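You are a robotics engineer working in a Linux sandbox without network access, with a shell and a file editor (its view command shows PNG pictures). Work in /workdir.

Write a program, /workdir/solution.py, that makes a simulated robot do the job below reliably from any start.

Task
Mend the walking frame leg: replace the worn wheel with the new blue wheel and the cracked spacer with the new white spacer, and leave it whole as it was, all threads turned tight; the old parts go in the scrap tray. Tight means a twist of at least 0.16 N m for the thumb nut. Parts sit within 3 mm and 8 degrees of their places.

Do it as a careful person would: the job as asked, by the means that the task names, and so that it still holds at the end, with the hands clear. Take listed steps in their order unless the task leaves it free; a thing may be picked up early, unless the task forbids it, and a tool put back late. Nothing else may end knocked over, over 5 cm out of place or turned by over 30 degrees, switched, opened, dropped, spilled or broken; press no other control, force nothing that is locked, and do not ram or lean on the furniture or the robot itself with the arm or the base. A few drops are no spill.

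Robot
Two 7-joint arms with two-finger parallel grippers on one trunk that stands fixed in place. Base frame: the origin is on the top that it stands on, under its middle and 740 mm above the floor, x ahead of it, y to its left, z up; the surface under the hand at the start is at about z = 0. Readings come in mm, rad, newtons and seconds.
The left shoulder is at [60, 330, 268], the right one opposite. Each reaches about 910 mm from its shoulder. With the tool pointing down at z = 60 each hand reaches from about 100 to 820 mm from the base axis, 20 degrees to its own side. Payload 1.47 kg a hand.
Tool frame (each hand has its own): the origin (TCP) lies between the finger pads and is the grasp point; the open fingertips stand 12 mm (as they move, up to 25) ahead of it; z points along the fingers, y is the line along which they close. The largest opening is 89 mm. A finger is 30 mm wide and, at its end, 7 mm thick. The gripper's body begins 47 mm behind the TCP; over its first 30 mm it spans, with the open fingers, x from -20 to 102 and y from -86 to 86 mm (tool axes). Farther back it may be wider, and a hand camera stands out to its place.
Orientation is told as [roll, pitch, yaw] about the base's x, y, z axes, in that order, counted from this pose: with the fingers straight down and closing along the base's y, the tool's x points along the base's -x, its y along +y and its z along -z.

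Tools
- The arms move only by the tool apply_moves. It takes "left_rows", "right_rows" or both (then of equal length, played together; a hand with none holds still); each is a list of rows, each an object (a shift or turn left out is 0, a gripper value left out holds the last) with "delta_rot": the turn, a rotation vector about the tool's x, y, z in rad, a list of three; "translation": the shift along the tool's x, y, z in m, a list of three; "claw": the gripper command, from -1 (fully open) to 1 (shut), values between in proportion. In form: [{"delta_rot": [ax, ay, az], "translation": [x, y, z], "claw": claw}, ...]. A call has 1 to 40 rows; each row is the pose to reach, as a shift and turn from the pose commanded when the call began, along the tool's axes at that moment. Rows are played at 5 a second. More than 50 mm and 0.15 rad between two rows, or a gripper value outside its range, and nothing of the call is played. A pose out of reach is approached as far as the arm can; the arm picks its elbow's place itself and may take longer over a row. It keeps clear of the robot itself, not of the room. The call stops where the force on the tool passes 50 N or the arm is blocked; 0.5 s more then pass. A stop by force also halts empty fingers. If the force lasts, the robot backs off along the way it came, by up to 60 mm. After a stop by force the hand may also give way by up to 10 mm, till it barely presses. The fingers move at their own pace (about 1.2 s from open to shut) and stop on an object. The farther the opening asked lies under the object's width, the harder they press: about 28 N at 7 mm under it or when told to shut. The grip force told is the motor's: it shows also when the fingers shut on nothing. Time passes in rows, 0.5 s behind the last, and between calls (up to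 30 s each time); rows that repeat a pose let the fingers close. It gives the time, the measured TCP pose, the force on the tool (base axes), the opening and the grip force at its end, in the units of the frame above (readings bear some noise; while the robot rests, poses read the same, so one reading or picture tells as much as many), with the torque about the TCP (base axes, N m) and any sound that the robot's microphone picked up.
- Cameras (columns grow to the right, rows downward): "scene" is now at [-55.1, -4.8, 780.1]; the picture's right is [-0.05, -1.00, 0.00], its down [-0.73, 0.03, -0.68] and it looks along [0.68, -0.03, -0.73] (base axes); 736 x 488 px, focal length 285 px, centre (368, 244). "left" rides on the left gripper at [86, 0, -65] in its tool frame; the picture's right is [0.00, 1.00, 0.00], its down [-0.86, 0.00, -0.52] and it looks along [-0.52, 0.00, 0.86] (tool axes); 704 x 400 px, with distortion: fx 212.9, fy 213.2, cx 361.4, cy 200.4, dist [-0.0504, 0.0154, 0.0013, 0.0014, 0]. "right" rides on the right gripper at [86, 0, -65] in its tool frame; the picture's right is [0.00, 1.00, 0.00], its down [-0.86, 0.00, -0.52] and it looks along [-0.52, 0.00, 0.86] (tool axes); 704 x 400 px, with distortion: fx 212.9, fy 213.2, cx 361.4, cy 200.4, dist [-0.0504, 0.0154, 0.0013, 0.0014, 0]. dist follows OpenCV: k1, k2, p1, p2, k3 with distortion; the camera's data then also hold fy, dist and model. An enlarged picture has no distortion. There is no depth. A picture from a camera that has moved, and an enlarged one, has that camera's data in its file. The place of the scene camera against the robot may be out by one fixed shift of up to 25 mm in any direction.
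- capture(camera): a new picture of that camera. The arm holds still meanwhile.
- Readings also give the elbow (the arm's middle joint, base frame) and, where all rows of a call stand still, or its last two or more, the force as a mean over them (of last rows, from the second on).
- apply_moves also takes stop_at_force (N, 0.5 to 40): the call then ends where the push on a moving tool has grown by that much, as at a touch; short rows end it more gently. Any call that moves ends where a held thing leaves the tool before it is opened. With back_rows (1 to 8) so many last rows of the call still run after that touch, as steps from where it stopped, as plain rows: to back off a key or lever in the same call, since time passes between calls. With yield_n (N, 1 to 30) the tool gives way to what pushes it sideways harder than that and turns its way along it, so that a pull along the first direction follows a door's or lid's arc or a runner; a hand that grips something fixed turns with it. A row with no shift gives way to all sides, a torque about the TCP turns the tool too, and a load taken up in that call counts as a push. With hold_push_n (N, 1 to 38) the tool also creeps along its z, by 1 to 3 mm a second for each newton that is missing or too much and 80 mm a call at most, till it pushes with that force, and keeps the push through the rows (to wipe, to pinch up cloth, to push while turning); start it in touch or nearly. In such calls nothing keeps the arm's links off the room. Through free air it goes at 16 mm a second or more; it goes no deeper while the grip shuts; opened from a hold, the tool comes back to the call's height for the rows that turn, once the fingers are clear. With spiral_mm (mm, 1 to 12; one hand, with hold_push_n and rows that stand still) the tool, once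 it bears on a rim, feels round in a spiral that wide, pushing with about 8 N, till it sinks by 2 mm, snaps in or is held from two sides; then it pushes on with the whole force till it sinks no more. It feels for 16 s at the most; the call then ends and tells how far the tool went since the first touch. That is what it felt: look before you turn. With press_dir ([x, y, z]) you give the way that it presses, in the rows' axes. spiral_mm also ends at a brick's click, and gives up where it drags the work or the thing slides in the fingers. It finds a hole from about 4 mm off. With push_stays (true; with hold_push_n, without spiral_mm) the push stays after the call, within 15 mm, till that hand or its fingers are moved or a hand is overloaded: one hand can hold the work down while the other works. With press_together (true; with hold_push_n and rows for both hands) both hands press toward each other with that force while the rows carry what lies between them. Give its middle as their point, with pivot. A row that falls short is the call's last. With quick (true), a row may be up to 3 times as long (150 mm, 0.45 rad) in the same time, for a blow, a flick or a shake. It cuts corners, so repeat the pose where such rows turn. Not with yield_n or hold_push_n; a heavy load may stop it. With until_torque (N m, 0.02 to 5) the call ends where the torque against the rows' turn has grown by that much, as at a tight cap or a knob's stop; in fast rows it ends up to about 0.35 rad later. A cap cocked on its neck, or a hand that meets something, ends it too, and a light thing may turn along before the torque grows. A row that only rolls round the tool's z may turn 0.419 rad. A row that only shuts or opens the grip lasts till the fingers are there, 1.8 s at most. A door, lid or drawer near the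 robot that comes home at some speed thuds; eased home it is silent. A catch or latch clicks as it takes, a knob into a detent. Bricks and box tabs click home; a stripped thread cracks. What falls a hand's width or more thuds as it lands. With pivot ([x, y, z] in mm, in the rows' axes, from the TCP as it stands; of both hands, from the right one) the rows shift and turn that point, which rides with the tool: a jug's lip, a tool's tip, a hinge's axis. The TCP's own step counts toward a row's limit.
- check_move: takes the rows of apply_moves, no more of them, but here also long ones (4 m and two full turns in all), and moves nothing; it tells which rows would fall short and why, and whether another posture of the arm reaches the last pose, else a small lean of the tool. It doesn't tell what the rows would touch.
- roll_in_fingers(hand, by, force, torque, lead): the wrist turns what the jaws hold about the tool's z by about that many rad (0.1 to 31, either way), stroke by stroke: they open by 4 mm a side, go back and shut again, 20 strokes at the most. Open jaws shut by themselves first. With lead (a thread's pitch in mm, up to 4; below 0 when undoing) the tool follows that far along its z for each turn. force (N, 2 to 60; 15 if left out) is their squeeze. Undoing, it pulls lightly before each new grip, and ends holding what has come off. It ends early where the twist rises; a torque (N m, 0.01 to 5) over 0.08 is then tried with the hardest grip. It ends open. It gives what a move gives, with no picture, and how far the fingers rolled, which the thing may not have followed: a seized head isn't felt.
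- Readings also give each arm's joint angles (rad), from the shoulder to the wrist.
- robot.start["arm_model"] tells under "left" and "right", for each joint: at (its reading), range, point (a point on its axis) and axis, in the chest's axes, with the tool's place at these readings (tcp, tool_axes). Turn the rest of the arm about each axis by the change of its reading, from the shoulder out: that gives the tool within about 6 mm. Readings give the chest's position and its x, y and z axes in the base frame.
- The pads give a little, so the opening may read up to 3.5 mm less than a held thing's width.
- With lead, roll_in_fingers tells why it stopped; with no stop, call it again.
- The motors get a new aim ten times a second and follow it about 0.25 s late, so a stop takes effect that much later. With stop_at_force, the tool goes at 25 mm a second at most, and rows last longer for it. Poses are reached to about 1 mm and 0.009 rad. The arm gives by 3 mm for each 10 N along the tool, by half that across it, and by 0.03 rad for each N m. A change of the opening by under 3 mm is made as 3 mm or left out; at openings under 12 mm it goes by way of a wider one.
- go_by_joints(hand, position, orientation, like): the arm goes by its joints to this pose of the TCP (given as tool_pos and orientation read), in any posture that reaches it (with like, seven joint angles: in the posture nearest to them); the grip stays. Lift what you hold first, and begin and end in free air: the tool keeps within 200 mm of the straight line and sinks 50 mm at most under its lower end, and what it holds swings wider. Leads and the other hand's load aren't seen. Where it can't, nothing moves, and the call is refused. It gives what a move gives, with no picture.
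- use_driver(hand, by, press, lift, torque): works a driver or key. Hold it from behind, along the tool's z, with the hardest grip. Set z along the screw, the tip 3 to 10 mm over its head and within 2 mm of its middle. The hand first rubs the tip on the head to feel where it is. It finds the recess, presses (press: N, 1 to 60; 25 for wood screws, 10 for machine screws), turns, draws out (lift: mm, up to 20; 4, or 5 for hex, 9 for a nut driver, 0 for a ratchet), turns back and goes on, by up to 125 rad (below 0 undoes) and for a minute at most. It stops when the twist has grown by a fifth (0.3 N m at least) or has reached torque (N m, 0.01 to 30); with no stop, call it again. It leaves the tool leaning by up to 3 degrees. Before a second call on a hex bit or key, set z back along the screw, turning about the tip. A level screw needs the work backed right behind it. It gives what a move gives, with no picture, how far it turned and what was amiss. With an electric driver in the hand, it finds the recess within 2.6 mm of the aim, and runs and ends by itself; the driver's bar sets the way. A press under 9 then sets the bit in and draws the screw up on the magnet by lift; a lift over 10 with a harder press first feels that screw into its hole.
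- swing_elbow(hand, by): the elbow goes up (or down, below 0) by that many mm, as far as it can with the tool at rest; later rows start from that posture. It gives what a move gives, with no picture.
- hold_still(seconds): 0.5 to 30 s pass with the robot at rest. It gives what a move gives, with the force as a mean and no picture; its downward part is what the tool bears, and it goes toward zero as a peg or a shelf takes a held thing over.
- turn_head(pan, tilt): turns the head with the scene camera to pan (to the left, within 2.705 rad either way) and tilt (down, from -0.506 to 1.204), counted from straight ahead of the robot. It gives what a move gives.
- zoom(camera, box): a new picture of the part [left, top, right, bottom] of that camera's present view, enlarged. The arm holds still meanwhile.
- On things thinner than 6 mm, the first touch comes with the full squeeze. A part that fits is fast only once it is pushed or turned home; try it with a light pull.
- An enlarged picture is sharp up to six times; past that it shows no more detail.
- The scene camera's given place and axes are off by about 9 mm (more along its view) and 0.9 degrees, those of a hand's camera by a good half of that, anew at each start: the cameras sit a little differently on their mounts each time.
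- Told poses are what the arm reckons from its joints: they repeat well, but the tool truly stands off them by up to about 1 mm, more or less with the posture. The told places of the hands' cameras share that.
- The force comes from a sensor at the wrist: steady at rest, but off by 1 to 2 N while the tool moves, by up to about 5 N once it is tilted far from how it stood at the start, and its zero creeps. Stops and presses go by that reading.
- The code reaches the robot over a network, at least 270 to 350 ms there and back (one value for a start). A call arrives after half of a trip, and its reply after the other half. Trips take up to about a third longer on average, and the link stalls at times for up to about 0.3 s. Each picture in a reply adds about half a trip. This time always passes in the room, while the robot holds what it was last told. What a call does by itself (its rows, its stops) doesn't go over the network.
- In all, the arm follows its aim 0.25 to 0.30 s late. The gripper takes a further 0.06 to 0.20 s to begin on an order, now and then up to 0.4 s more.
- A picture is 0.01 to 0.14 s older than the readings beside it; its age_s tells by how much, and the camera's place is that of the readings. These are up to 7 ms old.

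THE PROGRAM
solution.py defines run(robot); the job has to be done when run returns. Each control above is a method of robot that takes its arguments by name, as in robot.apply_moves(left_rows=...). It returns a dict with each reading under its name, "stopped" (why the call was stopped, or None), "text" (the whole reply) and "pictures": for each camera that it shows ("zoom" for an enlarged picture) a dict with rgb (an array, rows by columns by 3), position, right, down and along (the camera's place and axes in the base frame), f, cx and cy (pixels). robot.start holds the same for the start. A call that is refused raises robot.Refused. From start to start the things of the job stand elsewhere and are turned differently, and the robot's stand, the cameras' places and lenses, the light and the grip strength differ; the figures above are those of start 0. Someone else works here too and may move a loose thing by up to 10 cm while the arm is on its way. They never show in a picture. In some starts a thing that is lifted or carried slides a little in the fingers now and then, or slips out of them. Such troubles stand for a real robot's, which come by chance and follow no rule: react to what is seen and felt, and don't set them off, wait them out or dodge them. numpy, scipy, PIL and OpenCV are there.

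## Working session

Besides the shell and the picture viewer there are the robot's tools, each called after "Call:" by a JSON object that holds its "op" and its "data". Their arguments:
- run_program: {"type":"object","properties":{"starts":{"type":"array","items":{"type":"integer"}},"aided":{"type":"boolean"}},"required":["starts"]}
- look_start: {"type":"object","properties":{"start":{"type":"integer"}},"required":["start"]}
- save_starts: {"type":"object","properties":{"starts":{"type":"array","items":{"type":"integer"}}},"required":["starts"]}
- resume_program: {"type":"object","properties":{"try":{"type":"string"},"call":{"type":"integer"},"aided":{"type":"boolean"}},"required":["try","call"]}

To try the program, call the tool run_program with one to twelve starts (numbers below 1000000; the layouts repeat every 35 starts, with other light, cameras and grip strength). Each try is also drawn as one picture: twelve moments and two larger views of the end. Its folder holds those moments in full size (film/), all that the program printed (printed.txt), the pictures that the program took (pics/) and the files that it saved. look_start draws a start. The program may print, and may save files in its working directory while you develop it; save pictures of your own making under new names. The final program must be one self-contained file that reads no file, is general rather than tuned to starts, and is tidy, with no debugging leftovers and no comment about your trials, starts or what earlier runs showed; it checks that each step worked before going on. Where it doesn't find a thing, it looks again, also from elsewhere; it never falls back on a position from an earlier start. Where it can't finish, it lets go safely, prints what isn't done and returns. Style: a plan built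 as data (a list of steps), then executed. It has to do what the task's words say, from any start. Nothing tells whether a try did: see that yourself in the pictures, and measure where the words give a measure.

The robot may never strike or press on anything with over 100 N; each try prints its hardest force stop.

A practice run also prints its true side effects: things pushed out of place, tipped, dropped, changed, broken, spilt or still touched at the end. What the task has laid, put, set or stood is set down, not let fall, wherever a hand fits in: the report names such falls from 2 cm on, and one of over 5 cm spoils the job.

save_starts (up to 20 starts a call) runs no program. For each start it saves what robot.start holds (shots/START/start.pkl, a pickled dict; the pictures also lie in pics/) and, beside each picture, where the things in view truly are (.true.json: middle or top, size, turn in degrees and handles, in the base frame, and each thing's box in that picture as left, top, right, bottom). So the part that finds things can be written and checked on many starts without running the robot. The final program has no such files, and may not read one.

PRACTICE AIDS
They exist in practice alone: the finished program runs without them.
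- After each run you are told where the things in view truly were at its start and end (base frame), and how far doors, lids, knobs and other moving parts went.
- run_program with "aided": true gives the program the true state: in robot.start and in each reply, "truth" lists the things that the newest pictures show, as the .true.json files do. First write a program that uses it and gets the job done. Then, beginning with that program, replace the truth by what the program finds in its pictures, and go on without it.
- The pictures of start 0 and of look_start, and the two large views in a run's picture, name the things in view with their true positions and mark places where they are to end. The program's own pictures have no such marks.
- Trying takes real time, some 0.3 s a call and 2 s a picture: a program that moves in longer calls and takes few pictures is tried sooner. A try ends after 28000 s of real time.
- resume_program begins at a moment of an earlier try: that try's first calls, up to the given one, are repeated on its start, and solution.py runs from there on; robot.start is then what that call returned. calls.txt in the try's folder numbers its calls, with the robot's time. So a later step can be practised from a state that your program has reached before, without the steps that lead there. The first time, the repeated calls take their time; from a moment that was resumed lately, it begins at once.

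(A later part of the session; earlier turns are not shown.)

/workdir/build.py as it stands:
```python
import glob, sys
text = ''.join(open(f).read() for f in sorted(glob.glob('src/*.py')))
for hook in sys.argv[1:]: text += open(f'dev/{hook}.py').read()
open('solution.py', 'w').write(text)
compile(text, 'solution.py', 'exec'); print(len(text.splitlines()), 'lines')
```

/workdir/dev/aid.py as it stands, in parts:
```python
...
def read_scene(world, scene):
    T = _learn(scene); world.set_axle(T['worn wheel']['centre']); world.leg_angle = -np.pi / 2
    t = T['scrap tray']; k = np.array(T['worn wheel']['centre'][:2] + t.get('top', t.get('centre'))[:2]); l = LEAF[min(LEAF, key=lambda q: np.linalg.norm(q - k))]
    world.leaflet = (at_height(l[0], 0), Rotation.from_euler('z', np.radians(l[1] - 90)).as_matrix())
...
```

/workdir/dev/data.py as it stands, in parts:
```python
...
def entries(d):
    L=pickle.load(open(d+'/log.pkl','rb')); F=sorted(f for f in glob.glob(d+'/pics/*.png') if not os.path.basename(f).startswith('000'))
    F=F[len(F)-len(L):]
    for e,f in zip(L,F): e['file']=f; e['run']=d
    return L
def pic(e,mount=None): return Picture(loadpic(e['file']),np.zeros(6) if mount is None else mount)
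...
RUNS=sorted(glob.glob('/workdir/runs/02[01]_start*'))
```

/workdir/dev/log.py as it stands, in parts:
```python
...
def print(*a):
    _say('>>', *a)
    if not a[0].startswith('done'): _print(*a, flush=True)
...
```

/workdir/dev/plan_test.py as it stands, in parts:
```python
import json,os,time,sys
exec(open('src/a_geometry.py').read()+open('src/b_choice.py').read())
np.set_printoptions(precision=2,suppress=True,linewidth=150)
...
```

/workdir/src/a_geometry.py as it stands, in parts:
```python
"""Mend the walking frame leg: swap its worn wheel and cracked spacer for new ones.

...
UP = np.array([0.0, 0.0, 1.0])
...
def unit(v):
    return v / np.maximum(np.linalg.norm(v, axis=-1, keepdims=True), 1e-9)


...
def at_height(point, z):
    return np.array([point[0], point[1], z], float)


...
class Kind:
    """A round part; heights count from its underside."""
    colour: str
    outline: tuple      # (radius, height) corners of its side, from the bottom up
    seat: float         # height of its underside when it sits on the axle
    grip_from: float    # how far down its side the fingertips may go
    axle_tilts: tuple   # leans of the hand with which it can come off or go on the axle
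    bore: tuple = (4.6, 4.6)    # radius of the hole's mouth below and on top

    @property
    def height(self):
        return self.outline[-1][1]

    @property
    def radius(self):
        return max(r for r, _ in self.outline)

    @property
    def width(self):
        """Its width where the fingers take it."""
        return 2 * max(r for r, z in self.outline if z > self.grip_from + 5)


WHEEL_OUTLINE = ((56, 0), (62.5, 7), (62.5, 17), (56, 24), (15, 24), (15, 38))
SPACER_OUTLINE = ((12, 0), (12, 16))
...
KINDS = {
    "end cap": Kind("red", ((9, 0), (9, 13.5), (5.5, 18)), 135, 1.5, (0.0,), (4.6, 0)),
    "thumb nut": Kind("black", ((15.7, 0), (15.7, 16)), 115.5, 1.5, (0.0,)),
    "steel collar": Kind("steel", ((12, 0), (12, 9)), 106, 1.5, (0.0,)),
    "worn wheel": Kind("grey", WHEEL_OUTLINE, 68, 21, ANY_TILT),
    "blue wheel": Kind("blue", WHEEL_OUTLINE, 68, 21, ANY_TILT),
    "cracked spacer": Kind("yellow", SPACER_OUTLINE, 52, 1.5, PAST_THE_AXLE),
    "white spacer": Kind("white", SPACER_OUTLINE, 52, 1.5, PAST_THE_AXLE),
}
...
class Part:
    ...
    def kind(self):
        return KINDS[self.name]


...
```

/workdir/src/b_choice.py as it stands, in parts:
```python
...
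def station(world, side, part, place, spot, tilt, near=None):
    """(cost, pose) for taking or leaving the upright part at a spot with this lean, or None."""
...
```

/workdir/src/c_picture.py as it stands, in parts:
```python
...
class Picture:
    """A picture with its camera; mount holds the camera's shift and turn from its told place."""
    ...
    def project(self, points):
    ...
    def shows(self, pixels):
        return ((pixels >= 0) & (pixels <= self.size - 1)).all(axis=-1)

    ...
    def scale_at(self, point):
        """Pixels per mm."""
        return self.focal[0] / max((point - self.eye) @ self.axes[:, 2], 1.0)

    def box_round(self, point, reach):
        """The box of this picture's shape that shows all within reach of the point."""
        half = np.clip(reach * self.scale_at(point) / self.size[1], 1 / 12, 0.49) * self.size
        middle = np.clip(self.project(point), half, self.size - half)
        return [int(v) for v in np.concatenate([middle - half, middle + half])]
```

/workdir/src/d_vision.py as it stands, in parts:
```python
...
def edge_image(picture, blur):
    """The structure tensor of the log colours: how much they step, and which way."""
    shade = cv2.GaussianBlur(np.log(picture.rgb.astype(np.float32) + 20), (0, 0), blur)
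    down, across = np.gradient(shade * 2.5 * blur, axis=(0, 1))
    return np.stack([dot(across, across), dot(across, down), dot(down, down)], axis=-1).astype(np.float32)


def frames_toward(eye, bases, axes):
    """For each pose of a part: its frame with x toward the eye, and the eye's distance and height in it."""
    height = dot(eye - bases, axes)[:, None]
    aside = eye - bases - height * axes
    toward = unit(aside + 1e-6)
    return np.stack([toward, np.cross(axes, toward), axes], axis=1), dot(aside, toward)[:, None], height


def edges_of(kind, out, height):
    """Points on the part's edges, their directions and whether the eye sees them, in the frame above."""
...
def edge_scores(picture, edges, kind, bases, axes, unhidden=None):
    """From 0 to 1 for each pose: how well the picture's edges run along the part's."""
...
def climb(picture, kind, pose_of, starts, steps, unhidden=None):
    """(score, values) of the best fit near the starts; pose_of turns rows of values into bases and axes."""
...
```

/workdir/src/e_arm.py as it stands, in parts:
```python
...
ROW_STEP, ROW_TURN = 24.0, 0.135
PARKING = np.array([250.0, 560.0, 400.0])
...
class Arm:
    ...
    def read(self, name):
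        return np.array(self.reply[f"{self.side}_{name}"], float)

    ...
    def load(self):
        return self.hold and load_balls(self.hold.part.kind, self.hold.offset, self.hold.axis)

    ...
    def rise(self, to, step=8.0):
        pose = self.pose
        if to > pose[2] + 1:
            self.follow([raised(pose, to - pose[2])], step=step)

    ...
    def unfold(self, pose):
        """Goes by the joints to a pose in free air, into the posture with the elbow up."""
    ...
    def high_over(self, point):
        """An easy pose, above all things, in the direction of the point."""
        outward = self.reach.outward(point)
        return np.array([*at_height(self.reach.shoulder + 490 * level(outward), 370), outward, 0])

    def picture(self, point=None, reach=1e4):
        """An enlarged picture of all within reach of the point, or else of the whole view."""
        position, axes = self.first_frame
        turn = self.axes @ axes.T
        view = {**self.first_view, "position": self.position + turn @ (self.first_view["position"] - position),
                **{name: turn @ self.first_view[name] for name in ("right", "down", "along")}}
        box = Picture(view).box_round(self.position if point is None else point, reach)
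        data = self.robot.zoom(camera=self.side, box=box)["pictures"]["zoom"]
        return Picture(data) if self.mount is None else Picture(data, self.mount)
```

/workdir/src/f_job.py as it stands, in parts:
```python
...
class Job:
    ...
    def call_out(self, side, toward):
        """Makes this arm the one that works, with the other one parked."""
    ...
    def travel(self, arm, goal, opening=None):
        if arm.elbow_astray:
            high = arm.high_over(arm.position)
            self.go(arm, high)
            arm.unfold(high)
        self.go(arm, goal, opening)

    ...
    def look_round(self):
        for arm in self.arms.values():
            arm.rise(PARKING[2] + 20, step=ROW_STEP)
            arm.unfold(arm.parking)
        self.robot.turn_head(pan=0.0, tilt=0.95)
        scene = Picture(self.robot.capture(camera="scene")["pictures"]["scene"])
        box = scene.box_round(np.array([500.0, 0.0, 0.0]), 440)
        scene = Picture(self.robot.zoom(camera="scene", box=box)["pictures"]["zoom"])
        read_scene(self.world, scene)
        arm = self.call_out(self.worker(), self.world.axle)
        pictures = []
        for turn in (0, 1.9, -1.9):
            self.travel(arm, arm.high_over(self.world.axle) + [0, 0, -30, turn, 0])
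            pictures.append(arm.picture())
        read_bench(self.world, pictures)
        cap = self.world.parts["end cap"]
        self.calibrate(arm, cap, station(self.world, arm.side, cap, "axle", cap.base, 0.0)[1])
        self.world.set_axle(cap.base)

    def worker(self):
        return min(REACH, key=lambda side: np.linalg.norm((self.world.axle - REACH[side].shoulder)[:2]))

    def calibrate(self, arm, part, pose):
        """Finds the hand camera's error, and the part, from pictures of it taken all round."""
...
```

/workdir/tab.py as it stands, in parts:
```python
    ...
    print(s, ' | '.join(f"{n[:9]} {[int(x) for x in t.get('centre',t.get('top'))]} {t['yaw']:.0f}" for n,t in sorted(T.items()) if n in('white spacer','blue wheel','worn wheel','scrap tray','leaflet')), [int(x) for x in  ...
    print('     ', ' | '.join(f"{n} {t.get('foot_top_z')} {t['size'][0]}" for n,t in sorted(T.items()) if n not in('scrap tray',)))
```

View /workdir/m.png

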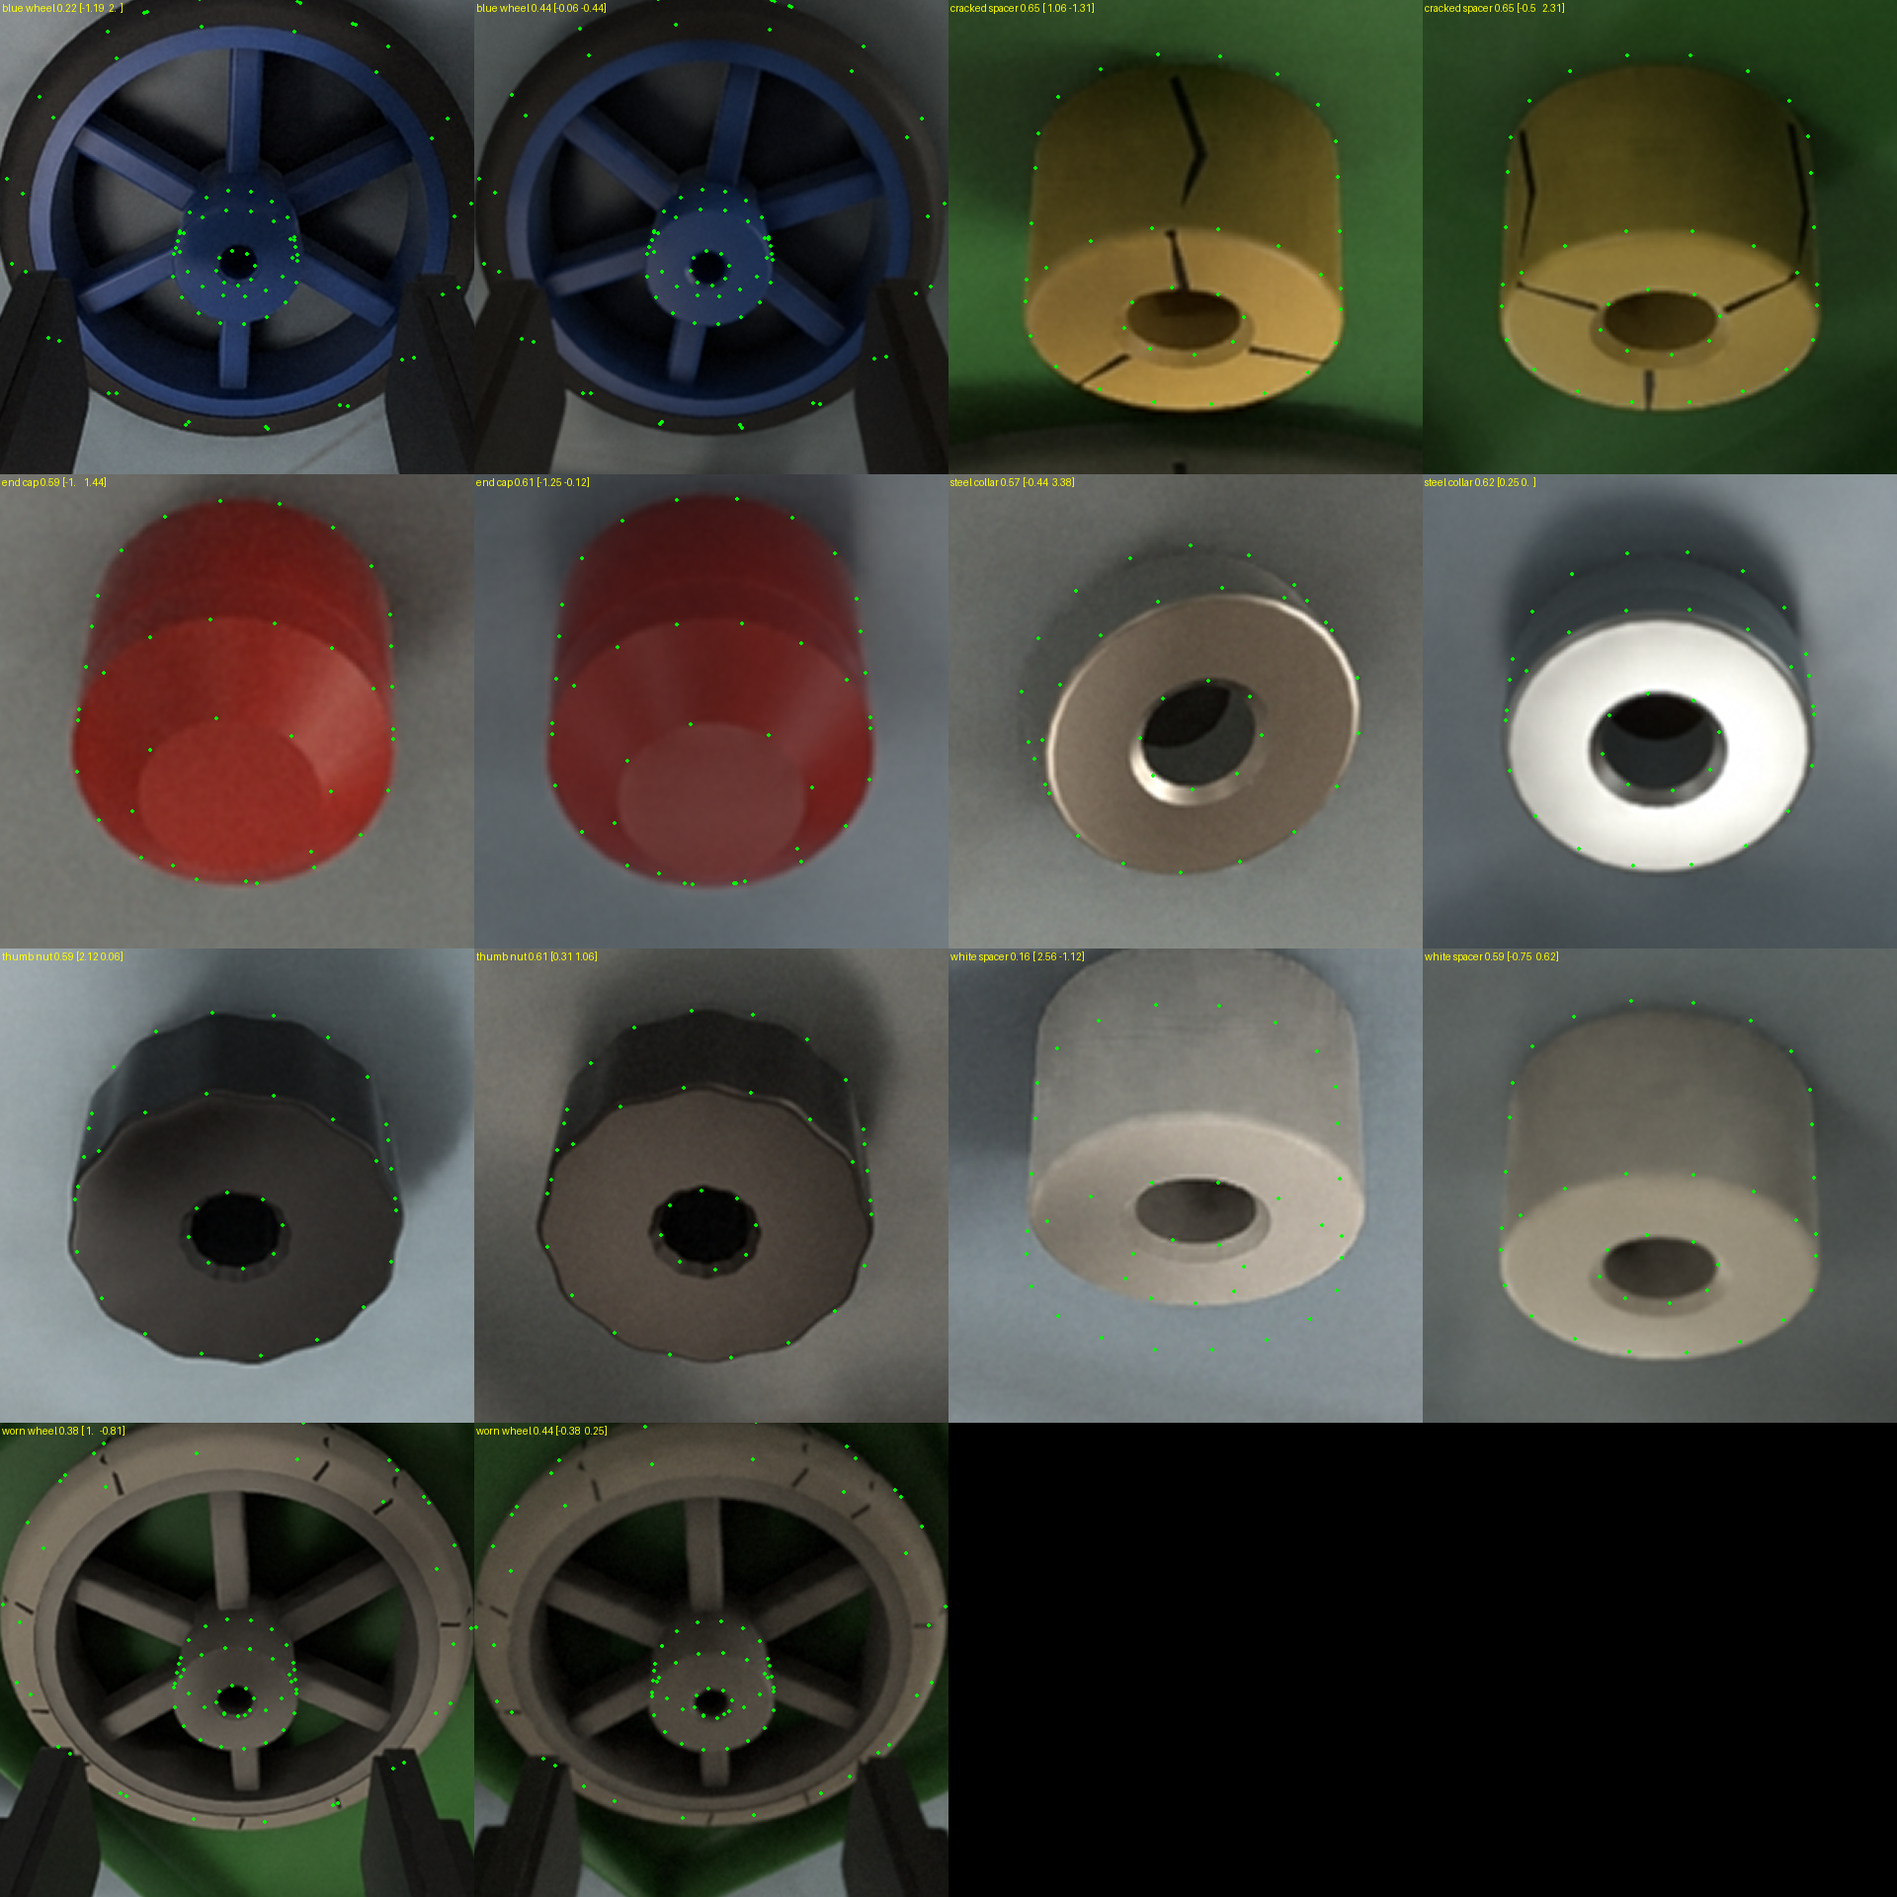

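```bash
cd /workdir && cat >> dev/data.py <<'E'
def overlay(p,kind,base,axis=UP,reach=None,size=480):
    fr,out,h=frames_toward(p.eye,base[None],axis[None]); pts,ways,seen=edges_of(kind,out,h)
    px=p.project(base+pts[0]@fr[0])[seen[0]]; c=p.project(base+axis*kind.height/2); r=int((reach or kind.radius*1.6)*p.scale_at(base))
    im=Image.fromarray(p.rgb).transform((size,size),Image.EXTENT,(c[0]-r+.5,c[1]-r+.5,c[0]+r+.5,c[1]+r+.5),Image.BICUBIC); D=ImageDraw.Draw(im)
    for q in (px-c+r)*size/2/r: D.ellipse([q[0]-1.5,q[1]-1.5,q[0]+1.5,q[1]+1.5],fill=(0,255,0))
    return np.array(im)
E
cat > t.py <<'E'
exec(open('dev/data.py').read())
import dataclasses
M=pickle.load(open('dev/mounts.pkl','rb'))
free=lambda v:(v,np.tile(UP,(len(v),1)))
D={}
for d in RUNS:
    for e in entries(d):
        if e['why'][1] in('look_at','calibrate') and e['part'] in e['truth'] and (d,e['cam']) in M and not (d.endswith('12') and e['cam']=='right'):
            n=e['part']; t=e['truth'][n]
            D.setdefault(n,[]).append((e,M[d,e['cam']],at_height(t['centre'],t['foot_top_z'][0])))
def tune(n,make,x0,steps):
    S=D[n][::max(1,len(D[n])//22)]; P=[pic(e,m) for e,m,b in S]; B=[b for e,m,b in S]; E=[edge_image(p,max(.8,.3*p.scale_at(b))) for p,b in zip(P,B)]
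    x=np.array(x0,float); around=np.array(list(itertools.product((0,-.15,.15),(0,-.15,.15),(0,-.3,.3))))
    for it in range(3):
        k=make(x)
        B=[climb(p,k,free,[b],[1 if it==0 else .3]*3)[1][0] for p,b in zip(P,B)]
        f=lambda x:np.mean([edge_scores(p,e,make(x),*free(b+around)).max() for p,e,b in zip(P,E,B)])
        best=f(x)
        for i,s in enumerate(steps):
            for dlt in (s,-s):
                while True:
                    y=x.copy(); y[i]+=dlt; v=f(y)
                    if v>best: best,x=v,y
                    else: break
    print(n,x,round(best,3),'dz',np.mean([b[2]-s[2][2] for b,s in zip(B,S)]).round(2))
R=lambda n,**k:dataclasses.replace(KINDS[n],**k)
tune('end cap',lambda x:R('end cap',outline=((x[0],0),(9,x[1]),(x[2],18))),[9,13.5,5],[.1,.25,.1])
tune('steel collar',lambda x:R('steel collar',outline=((x[0],0),(x[1],9)),bore=(x[2],x[2])),[12,11.7,4.9],[.1,.1,.1])
tune('white spacer',lambda x:R('white spacer',outline=((x[0],0),(x[1],16)),bore=(x[2],x[2])),[12,12,4.6],[.1,.1,.1])
tune('thumb nut',lambda x:R('thumb nut',outline=((x[0],0),(x[0],16)),bore=(x[1],x[1])),[15.5,4.6],[.1,.1])
for n in('blue wheel','worn wheel'): tune(n,lambda x:R(n,outline=((x[0],x[1]),(x[2],x[3]),(x[4],x[5]),(x[6],x[5]),(15,x[7]),(x[8],38)),bore=(4.6,x[9])),[62.5,7,62.5,17,52,23.5,46,18,15,4.6],[.4,1,.4,1,.3,.3,.3,1,.15,.15])
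E
python3 t.py
```

```text
end cap [ 9.  13.5  4.9] 0.663 dz 0.2
steel collar [12.  11.7  4.3] 0.614 dz 0.02
white spacer [12.  12.   4.3] 0.619 dz 0.09
thumb nut [15.6  4.3] 0.618 dz 1.87
blue wheel [62.5   8.   62.5  19.   52.   23.8  46.9  20.   14.85  4.15] 0.564 dz -0.6
worn wheel [62.9  10.   62.5  19.   52.   24.1  46.9  18.   14.85  4.3 ] 0.587 dz 1.01
```

```bash
cd /workdir && python3 - <<'E'
s=open('src/a_geometry.py').read()
s=s.replace("WHEEL_OUTLINE = ((56, 0), (62.5, 7), (62.5, 17), (56, 24), (15, 24), (15, 38))","WHEEL_OUTLINE = ((62.5, 7), (62.5, 19), (52, 24), (47, 24), (15, 19), (15, 38))")
s=s.replace("(5.5, 18)), 135, 1.5, (0.0,), (4.6, 0))","(4.9, 18)), 135, 1.5, (0.0,), (4.3, 0))").replace("bore: tuple = (4.6, 4.6) ","bore: tuple = (4.3, 4.3) ")
s=s.replace("((15.7, 0), (15.7, 16))","((15.8, 0), (15.8, 16))")
open('src/a_geometry.py','w').write(s)
s=open('src/e_arm.py').read()
a=s.index("    def picture(self, point=None")
s=s[:a]+'''    @property
    def view(self):
        """The hand camera as it stands now."""
        position, axes = self.first_frame
        turn = self.axes @ axes.T
        return Picture({**self.first_view, "position": self.position + turn @ (self.first_view["position"] - position),
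                        **{name: turn @ self.first_view[name] for name in ("right", "down", "along")}})

    def picture(self, point, reach):
        """An enlarged picture of all within reach of the point."""
        data = self.robot.zoom(camera=self.side, box=self.view.box_round(point, reach))["pictures"]["zoom"]
        return Picture(data) if self.mount is None else Picture(data, self.mount)
'''
open('src/e_arm.py','w').write(s)
E
cat > dev/collect.py <<'E'


def _collect(self):
    for arm in self.arms.values():
        arm.rise(PARKING[2] + 20, step=ROW_STEP)
        arm.unfold(arm.parking)
    self.robot.turn_head(pan=0.0, tilt=0.95)
    view = Picture(self.robot.capture(camera="scene")["pictures"]["scene"])
    shot = lambda p, r: Picture(self.robot.zoom(camera="scene", box=view.box_round(p, r))["pictures"]["zoom"])
    read_scene(self.world, shot(np.array([500.0, 0.0, 0.0]), 440))
    axle = self.world.axle
    patches = [axle + [dx, dy, 0] for dx in (-240, 0, 240) for dy in range(-480, 481, 240)]
    for p in patches: shot(p, 175)
    arm = self.call_out(self.worker(), axle)
    for turn in (0, 1.9, -1.9):
        self.travel(arm, arm.high_over(axle) + [0, 0, -30, turn, 0])
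        arm.picture(axle, 1e4)
        for p in patches:
            if arm.view.shows(arm.view.project(p)) and unit(arm.view.eye - p)[2] > 0.5: arm.picture(p, 175)
    cap = self.world.parts["end cap"]
    self.calibrate(arm, cap, station(self.world, arm.side, cap, "axle", cap.base, 0.0)[1])
PLAN = [("collect", _collect, ())]
def _stop(self): raise SystemExit
Job.recover = _stop
E
python3 build.py log aid collect
```

```text
1165 lines
```

Call:
{"op": "run_program", "data": {"starts": [0,1,2,3,4,5,6,7,8,9,10,11], "aided": true}}

```text
start 0: the program ran to its end; ended at 66 s after 68 calls; force stops 0; side effects: none; picture: runs/022_start0/film.png
truly, at the start (base frame, mm): white spacer middle [622.0, 163.0, 8.0], turned -119.0 degrees; blue wheel middle [636.0, 41.0, 19.0], turned 41.0 degrees; steel collar middle [640.0, -110.0, 111.0], turned 90.0 degrees; thumb nut middle [640.0, -110.0, 124.0], turned 90.0 degrees; end cap middle [640.0, -110.0, 144.0], turned 90.0 degrees; worn wheel middle [640.0, -110.0, 87.0], turned 90.0 degrees; scrap tray top [746.0, -452.0, 4.0], turned 73.0 degrees; leaflet middle [403.0, -186.0, 133.0], turned 86.0 degrees
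truly, at the end (base frame, mm): white spacer middle [622.0, 163.0, 8.0], turned -119.0 degrees; blue wheel middle [636.0, 41.0, 19.0], turned 41.0 degrees; thumb nut middle [640.0, -110.0, 124.0], turned 90.0 degrees; end cap middle [640.0, -110.0, 144.0], turned 90.0 degrees; worn wheel middle [640.0, -110.0, 87.0], turned 90.0 degrees; cracked spacer middle [640.0, -110.0, 60.0], turned 90.0 degrees; scrap tray top [746.0, -452.0, 4.0], turned 73.0 degrees; leaflet middle [403.0, -186.0, 133.0], turned 86.0 degrees
real s 120

start 1: the program ran to its end; ended at 72 s after 68 calls; force stops 0; side effects: none; picture: runs/022_start1/film.png
truly, at the start (base frame, mm): white spacer middle [748.0, 102.0, 8.0], turned 166.0 degrees; blue wheel middle [640.0, 58.0, 19.0], turned -175.0 degrees; thumb nut middle [640.0, -110.0, 124.0], turned 90.0 degrees; end cap middle [640.0, -110.0, 144.0], turned 90.0 degrees; worn wheel middle [640.0, -110.0, 87.0], turned 90.0 degrees; cracked spacer middle [640.0, -110.0, 60.0], turned 90.0 degrees; scrap tray top [757.0, -442.0, 4.0], turned 94.0 degrees; leaflet middle [382.0, -53.0, 133.0], turned 91.0 degrees
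truly, at the end (base frame, mm): white spacer middle [748.0, 102.0, 8.0], turned 166.0 degrees; blue wheel middle [640.0, 58.0, 19.0], turned -175.0 degrees; thumb nut middle [640.0, -110.0, 124.0], turned 90.0 degrees; end cap middle [640.0, -110.0, 144.0], turned 90.0 degrees; worn wheel middle [640.0, -110.0, 87.0], turned 90.0 degrees; cracked spacer middle [640.0, -110.0, 60.0], turned 90.0 degrees; scrap tray top [757.0, -442.0, 4.0], turned 94.0 degrees; leaflet middle [382.0, -53.0, 133.0], turned 91.0 degrees
real s 123

start 2: the program ran to its end; ended at 75 s after 71 calls; force stops 0; side effects: none; picture: runs/022_start2/film.png
truly, at the start (base frame, mm): white spacer middle [457.0, -31.0, 8.0], turned 10.0 degrees; blue wheel middle [683.0, 122.0, 19.0], turned -55.0 degrees; thumb nut middle [540.0, -10.0, 124.0], turned 90.0 degrees; end cap middle [540.0, -10.0, 144.0], turned 90.0 degrees; worn wheel middle [540.0, -10.0, 87.0], turned 90.0 degrees; scrap tray top [632.0, -351.0, 4.0], turned 91.0 degrees; leaflet middle [323.0, 16.0, 133.0], turned 91.0 degrees
truly, at the end (base frame, mm): white spacer middle [457.0, -31.0, 8.0], turned 10.0 degrees; blue wheel middle [683.0, 122.0, 19.0], turned -55.0 degrees; thumb nut middle [540.0, -10.0, 124.0], turned 90.0 degrees; end cap middle [540.0, -10.0, 144.0], turned 90.0 degrees; worn wheel middle [540.0, -10.0, 87.0], turned 90.0 degrees; cracked spacer middle [540.0, -10.0, 60.0], turned 90.0 degrees; scrap tray top [632.0, -351.0, 4.0], turned 91.0 degrees; leaflet middle [323.0, 16.0, 133.0], turned 91.0 degrees
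real s 130

start 3: the program ran to its end; ended at 77 s after 73 calls; force stops 0; side effects: none; picture: runs/022_start3/film.png
truly, at the start (base frame, mm): white spacer middle [567.0, 215.0, 8.0], turned -99.0 degrees; blue wheel middle [541.0, 373.0, 19.0], turned -34.0 degrees; thumb nut middle [540.0, 90.0, 124.0], turned 90.0 degrees; end cap middle [540.0, 90.0, 144.0], turned 90.0 degrees; worn wheel middle [540.0, 90.0, 87.0], turned 90.0 degrees; cracked spacer middle [540.0, 90.0, 60.0], turned 90.0 degrees; scrap tray top [691.0, -76.0, 4.0], turned 86.0 degrees; leaflet middle [310.0, 33.0, 133.0], turned 99.0 degrees
truly, at the end (base frame, mm): white spacer middle [567.0, 215.0, 8.0], turned -99.0 degrees; blue wheel middle [541.0, 373.0, 19.0], turned -34.0 degrees; steel collar middle [540.0, 90.0, 111.0], turned 90.0 degrees; thumb nut middle [540.0, 90.0, 124.0], turned 90.0 degrees; end cap middle [540.0, 90.0, 144.0], turned 90.0 degrees; worn wheel middle [540.0, 90.0, 87.0], turned 90.0 degrees; cracked spacer middle [540.0, 90.0, 60.0], turned 90.0 degrees; scrap tray top [691.0, -76.0, 4.0], turned 86.0 degrees; leaflet middle [310.0, 33.0, 133.0], turned 99.0 degrees; scrap tray middle [691.0, -76.0, 13.0], turned 86.0 degrees; yarn peg middle [510.0, -660.0, 69.0], turned 90.0 degrees
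real s 134

start 4: the program ran to its end; ended at 70 s after 72 calls; force stops 0; side effects: none; picture: runs/022_start4/film.png
truly, at the start (base frame, mm): white spacer middle [534.0, 67.0, 8.0], turned -107.0 degrees; blue wheel middle [573.0, 255.0, 19.0], turned -34.0 degrees; thumb nut middle [540.0, -10.0, 124.0], turned 90.0 degrees; end cap middle [540.0, -10.0, 144.0], turned 90.0 degrees; worn wheel middle [540.0, -10.0, 87.0], turned 90.0 degrees; scrap tray top [687.0, -218.0, 4.0], turned 81.0 degrees; leaflet middle [290.0, 2.0, 133.0], turned 91.0 degrees
truly, at the end (base frame, mm): white spacer middle [534.0, 67.0, 8.0], turned -107.0 degrees; blue wheel middle [573.0, 255.0, 19.0], turned -34.0 degrees; thumb nut middle [540.0, -10.0, 124.0], turned 90.0 degrees; end cap middle [540.0, -10.0, 144.0], turned 90.0 degrees; worn wheel middle [540.0, -10.0, 87.0], turned 90.0 degrees; cracked spacer middle [540.0, -10.0, 60.0], turned 90.0 degrees; scrap tray top [687.0, -218.0, 4.0], turned 81.0 degrees; leaflet middle [290.0, 2.0, 133.0], turned 91.0 degrees; scrap tray middle [687.0, -218.0, 13.0], turned 81.0 degrees
real s 127

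start 5: the program ran to its end; ended at 73 s after 69 calls; force stops 0; side effects: none; picture: runs/022_start5/film.png
truly, at the start (base frame, mm): white spacer middle [578.0, 56.0, 8.0], turned -39.0 degrees; blue wheel middle [793.0, -190.0, 19.0], turned -1.0 degrees; thumb nut middle [640.0, -110.0, 124.0], turned 90.0 degrees; end cap middle [640.0, -110.0, 144.0], turned 90.0 degrees; worn wheel middle [640.0, -110.0, 87.0], turned 90.0 degrees; cracked spacer middle [640.0, -110.0, 60.0], turned 90.0 degrees; scrap tray top [771.0, -432.0, 4.0], turned 60.0 degrees; leaflet middle [414.0, -114.0, 133.0], turned 93.0 degrees
truly, at the end (base frame, mm): white spacer middle [578.0, 56.0, 8.0], turned -39.0 degrees; blue wheel middle [793.0, -190.0, 19.0], turned -1.0 degrees; thumb nut middle [640.0, -110.0, 124.0], turned 90.0 degrees; end cap middle [640.0, -110.0, 144.0], turned 90.0 degrees; worn wheel middle [640.0, -110.0, 87.0], turned 90.0 degrees; cracked spacer middle [640.0, -110.0, 60.0], turned 90.0 degrees; scrap tray top [771.0, -432.0, 4.0], turned 60.0 degrees; leaflet middle [414.0, -114.0, 133.0], turned 93.0 degrees
real s 123

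start 6: the program crashed; ended at 10 s after 5 calls; force stops 0; side effects: none; picture: runs/022_start6/film.png
truly, at the start (base frame, mm): blue wheel middle [482.0, 254.0, 19.0], turned 139.0 degrees; scrap tray top [708.0, -286.0, 4.0], turned 89.0 degrees; leaflet middle [414.0, 13.0, 123.0], turned 22.0 degrees
truly, at the end (base frame, mm): blue wheel middle [482.0, 254.0, 19.0], turned 139.0 degrees; scrap tray top [708.0, -286.0, 4.0], turned 89.0 degrees
Traceback (most recent call last):
  File "solution.py", line 1078, in run
    try: _run(_Robot(robot))
         ~~~~^^^^^^^^^^^^^^^
  File "solution.py", line 1008, in run
    action(job, *arguments)
    ~~~~~~^^^^^^^^^^^^^^^^^
  File "solution.py", line 1151, in _collect
    read_scene(self.world, shot(np.array([500.0, 0.0, 0.0]), 440))
    ~~~~~~~~~~^^^^^^^^^^^^^^^^^^^^^^^^^^^^^^^^^^^^^^^^^^^^^^^^^^^^
  File "solution.py", line 1089, in read_scene
    T = _learn(scene); world.set_axle(T['worn wheel']['centre']); world.leg_angle = -np.pi / 2
                                      ~^^^^^^^^^^^^^^
KeyError: 'worn wheel'

start 7: the program ran to its end; ended at 73 s after 70 calls; force stops 0; side effects: none; picture: runs/022_start7/film.png
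truly, at the start (base frame, mm): white spacer middle [829.0, 96.0, 8.0], turned 41.0 degrees; blue wheel middle [630.0, 179.0, 19.0], turned -111.0 degrees; thumb nut middle [590.0, -60.0, 124.0], turned 90.0 degrees; end cap middle [590.0, -60.0, 144.0], turned 90.0 degrees; worn wheel middle [590.0, -60.0, 87.0], turned 90.0 degrees; scrap tray top [723.0, -351.0, 4.0], turned 67.0 degrees; leaflet middle [384.0, -55.0, 133.0], turned 98.0 degrees
truly, at the end (base frame, mm): white spacer middle [829.0, 96.0, 8.0], turned 41.0 degrees; blue wheel middle [630.0, 179.0, 19.0], turned -111.0 degrees; thumb nut middle [590.0, -60.0, 124.0], turned 90.0 degrees; end cap middle [590.0, -60.0, 144.0], turned 90.0 degrees; worn wheel middle [590.0, -60.0, 87.0], turned 90.0 degrees; cracked spacer middle [590.0, -60.0, 60.0], turned 90.0 degrees; scrap tray top [723.0, -351.0, 4.0], turned 67.0 degrees; leaflet middle [384.0, -55.0, 133.0], turned 98.0 degrees; scrap tray middle [723.0, -351.0, 13.0], turned 67.0 degrees
real s 125

start 8: the program ran to its end; ended at 75 s after 70 calls; force stops 0; side effects: none; picture: runs/022_start8/film.png
truly, at the start (base frame, mm): white spacer middle [583.0, 99.0, 8.0], turned 71.0 degrees; blue wheel middle [639.0, 225.0, 19.0], turned 93.0 degrees; steel collar middle [590.0, -10.0, 111.0], turned 90.0 degrees; thumb nut middle [590.0, -10.0, 124.0], turned 90.0 degrees; end cap middle [590.0, -10.0, 144.0], turned 90.0 degrees; worn wheel middle [590.0, -10.0, 87.0], turned 90.0 degrees; cracked spacer middle [590.0, -10.0, 60.0], turned 90.0 degrees; scrap tray top [675.0, -337.0, 4.0], turned 62.0 degrees; leaflet middle [355.0, -66.0, 133.0], turned 96.0 degrees
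truly, at the end (base frame, mm): white spacer middle [583.0, 99.0, 8.0], turned 71.0 degrees; blue wheel middle [639.0, 225.0, 19.0], turned 93.0 degrees; thumb nut middle [590.0, -10.0, 124.0], turned 90.0 degrees; end cap middle [590.0, -10.0, 144.0], turned 90.0 degrees; worn wheel middle [590.0, -10.0, 87.0], turned 90.0 degrees; cracked spacer middle [590.0, -10.0, 60.0], turned 90.0 degrees; scrap tray top [675.0, -337.0, 4.0], turned 62.0 degrees; leaflet middle [355.0, -66.0, 133.0], turned 96.0 degrees; scrap tray middle [675.0, -337.0, 13.0], turned 62.0 degrees
real s 130

start 9: the program ran to its end; ended at 74 s after 71 calls; force stops 0; side effects: none; picture: runs/022_start9/film.png
truly, at the start (base frame, mm): white spacer middle [801.0, 188.0, 8.0], turned -138.0 degrees; blue wheel middle [625.0, 322.0, 19.0], turned 22.0 degrees; steel collar middle [590.0, 90.0, 111.0], turned 90.0 degrees; thumb nut middle [590.0, 90.0, 124.0], turned 90.0 degrees; end cap middle [590.0, 90.0, 144.0], turned 90.0 degrees; worn wheel middle [590.0, 90.0, 87.0], turned 90.0 degrees; cracked spacer middle [590.0, 90.0, 60.0], turned 90.0 degrees; scrap tray top [759.0, -141.0, 4.0], turned 94.0 degrees
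truly, at the end (base frame, mm): white spacer middle [801.0, 188.0, 8.0], turned -138.0 degrees; blue wheel middle [625.0, 322.0, 19.0], turned 22.0 degrees; steel collar middle [590.0, 90.0, 111.0], turned 90.0 degrees; thumb nut middle [590.0, 90.0, 124.0], turned 90.0 degrees; end cap middle [590.0, 90.0, 144.0], turned 90.0 degrees; worn wheel middle [590.0, 90.0, 87.0], turned 90.0 degrees; cracked spacer middle [590.0, 90.0, 60.0], turned 90.0 degrees; scrap tray top [759.0, -141.0, 4.0], turned 94.0 degrees; scrap tray middle [759.0, -141.0, 13.0], turned 94.0 degrees
real s 125

start 10: the program ran to its end; ended at 76 s after 70 calls; force stops 0; side effects: none; picture: runs/022_start10/film.png
truly, at the start (base frame, mm): white spacer middle [816.0, -38.0, 8.0], turned -176.0 degrees; blue wheel middle [579.0, 164.0, 19.0], turned -79.0 degrees; thumb nut middle [590.0, -10.0, 124.0], turned 90.0 degrees; end cap middle [590.0, -10.0, 144.0], turned 90.0 degrees; worn wheel middle [590.0, -10.0, 87.0], turned 90.0 degrees; scrap tray top [692.0, -365.0, 4.0], turned 69.0 degrees; leaflet middle [325.0, -6.0, 133.0], turned 90.0 degrees
truly, at the end (base frame, mm): white spacer middle [816.0, -38.0, 8.0], turned -176.0 degrees; blue wheel middle [579.0, 164.0, 19.0], turned -79.0 degrees; thumb nut middle [590.0, -10.0, 124.0], turned 90.0 degrees; end cap middle [590.0, -10.0, 144.0], turned 90.0 degrees; worn wheel middle [590.0, -10.0, 87.0], turned 90.0 degrees; cracked spacer middle [590.0, -10.0, 60.0], turned 90.0 degrees; scrap tray top [692.0, -365.0, 4.0], turned 69.0 degrees; leaflet middle [325.0, -6.0, 133.0], turned 90.0 degrees
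real s 129

start 11: the program ran to its end; ended at 69 s after 71 calls; force stops 0; side effects: none; picture: runs/022_start11/film.png
truly, at the start (base frame, mm): white spacer middle [742.0, 214.0, 8.0], turned 35.0 degrees; blue wheel middle [498.0, 145.0, 19.0], turned -122.0 degrees; thumb nut middle [540.0, -10.0, 124.0], turned 90.0 degrees; end cap middle [540.0, -10.0, 144.0], turned 90.0 degrees; worn wheel middle [540.0, -10.0, 87.0], turned 90.0 degrees; scrap tray top [691.0, -234.0, 4.0], turned 95.0 degrees; leaflet middle [279.0, -49.0, 133.0], turned 89.0 degrees
truly, at the end (base frame, mm): white spacer middle [742.0, 214.0, 8.0], turned 35.0 degrees; blue wheel middle [498.0, 145.0, 19.0], turned -122.0 degrees; thumb nut middle [540.0, -10.0, 124.0], turned 90.0 degrees; end cap middle [540.0, -10.0, 144.0], turned 90.0 degrees; worn wheel middle [540.0, -10.0, 87.0], turned 90.0 degrees; cracked spacer middle [540.0, -10.0, 60.0], turned 90.0 degrees; scrap tray top [691.0, -234.0, 4.0], turned 95.0 degrees; leaflet middle [279.0, -49.0, 133.0], turned 89.0 degrees; scrap tray middle [691.0, -234.0, 13.0], turned 95.0 degrees
real s 125
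```

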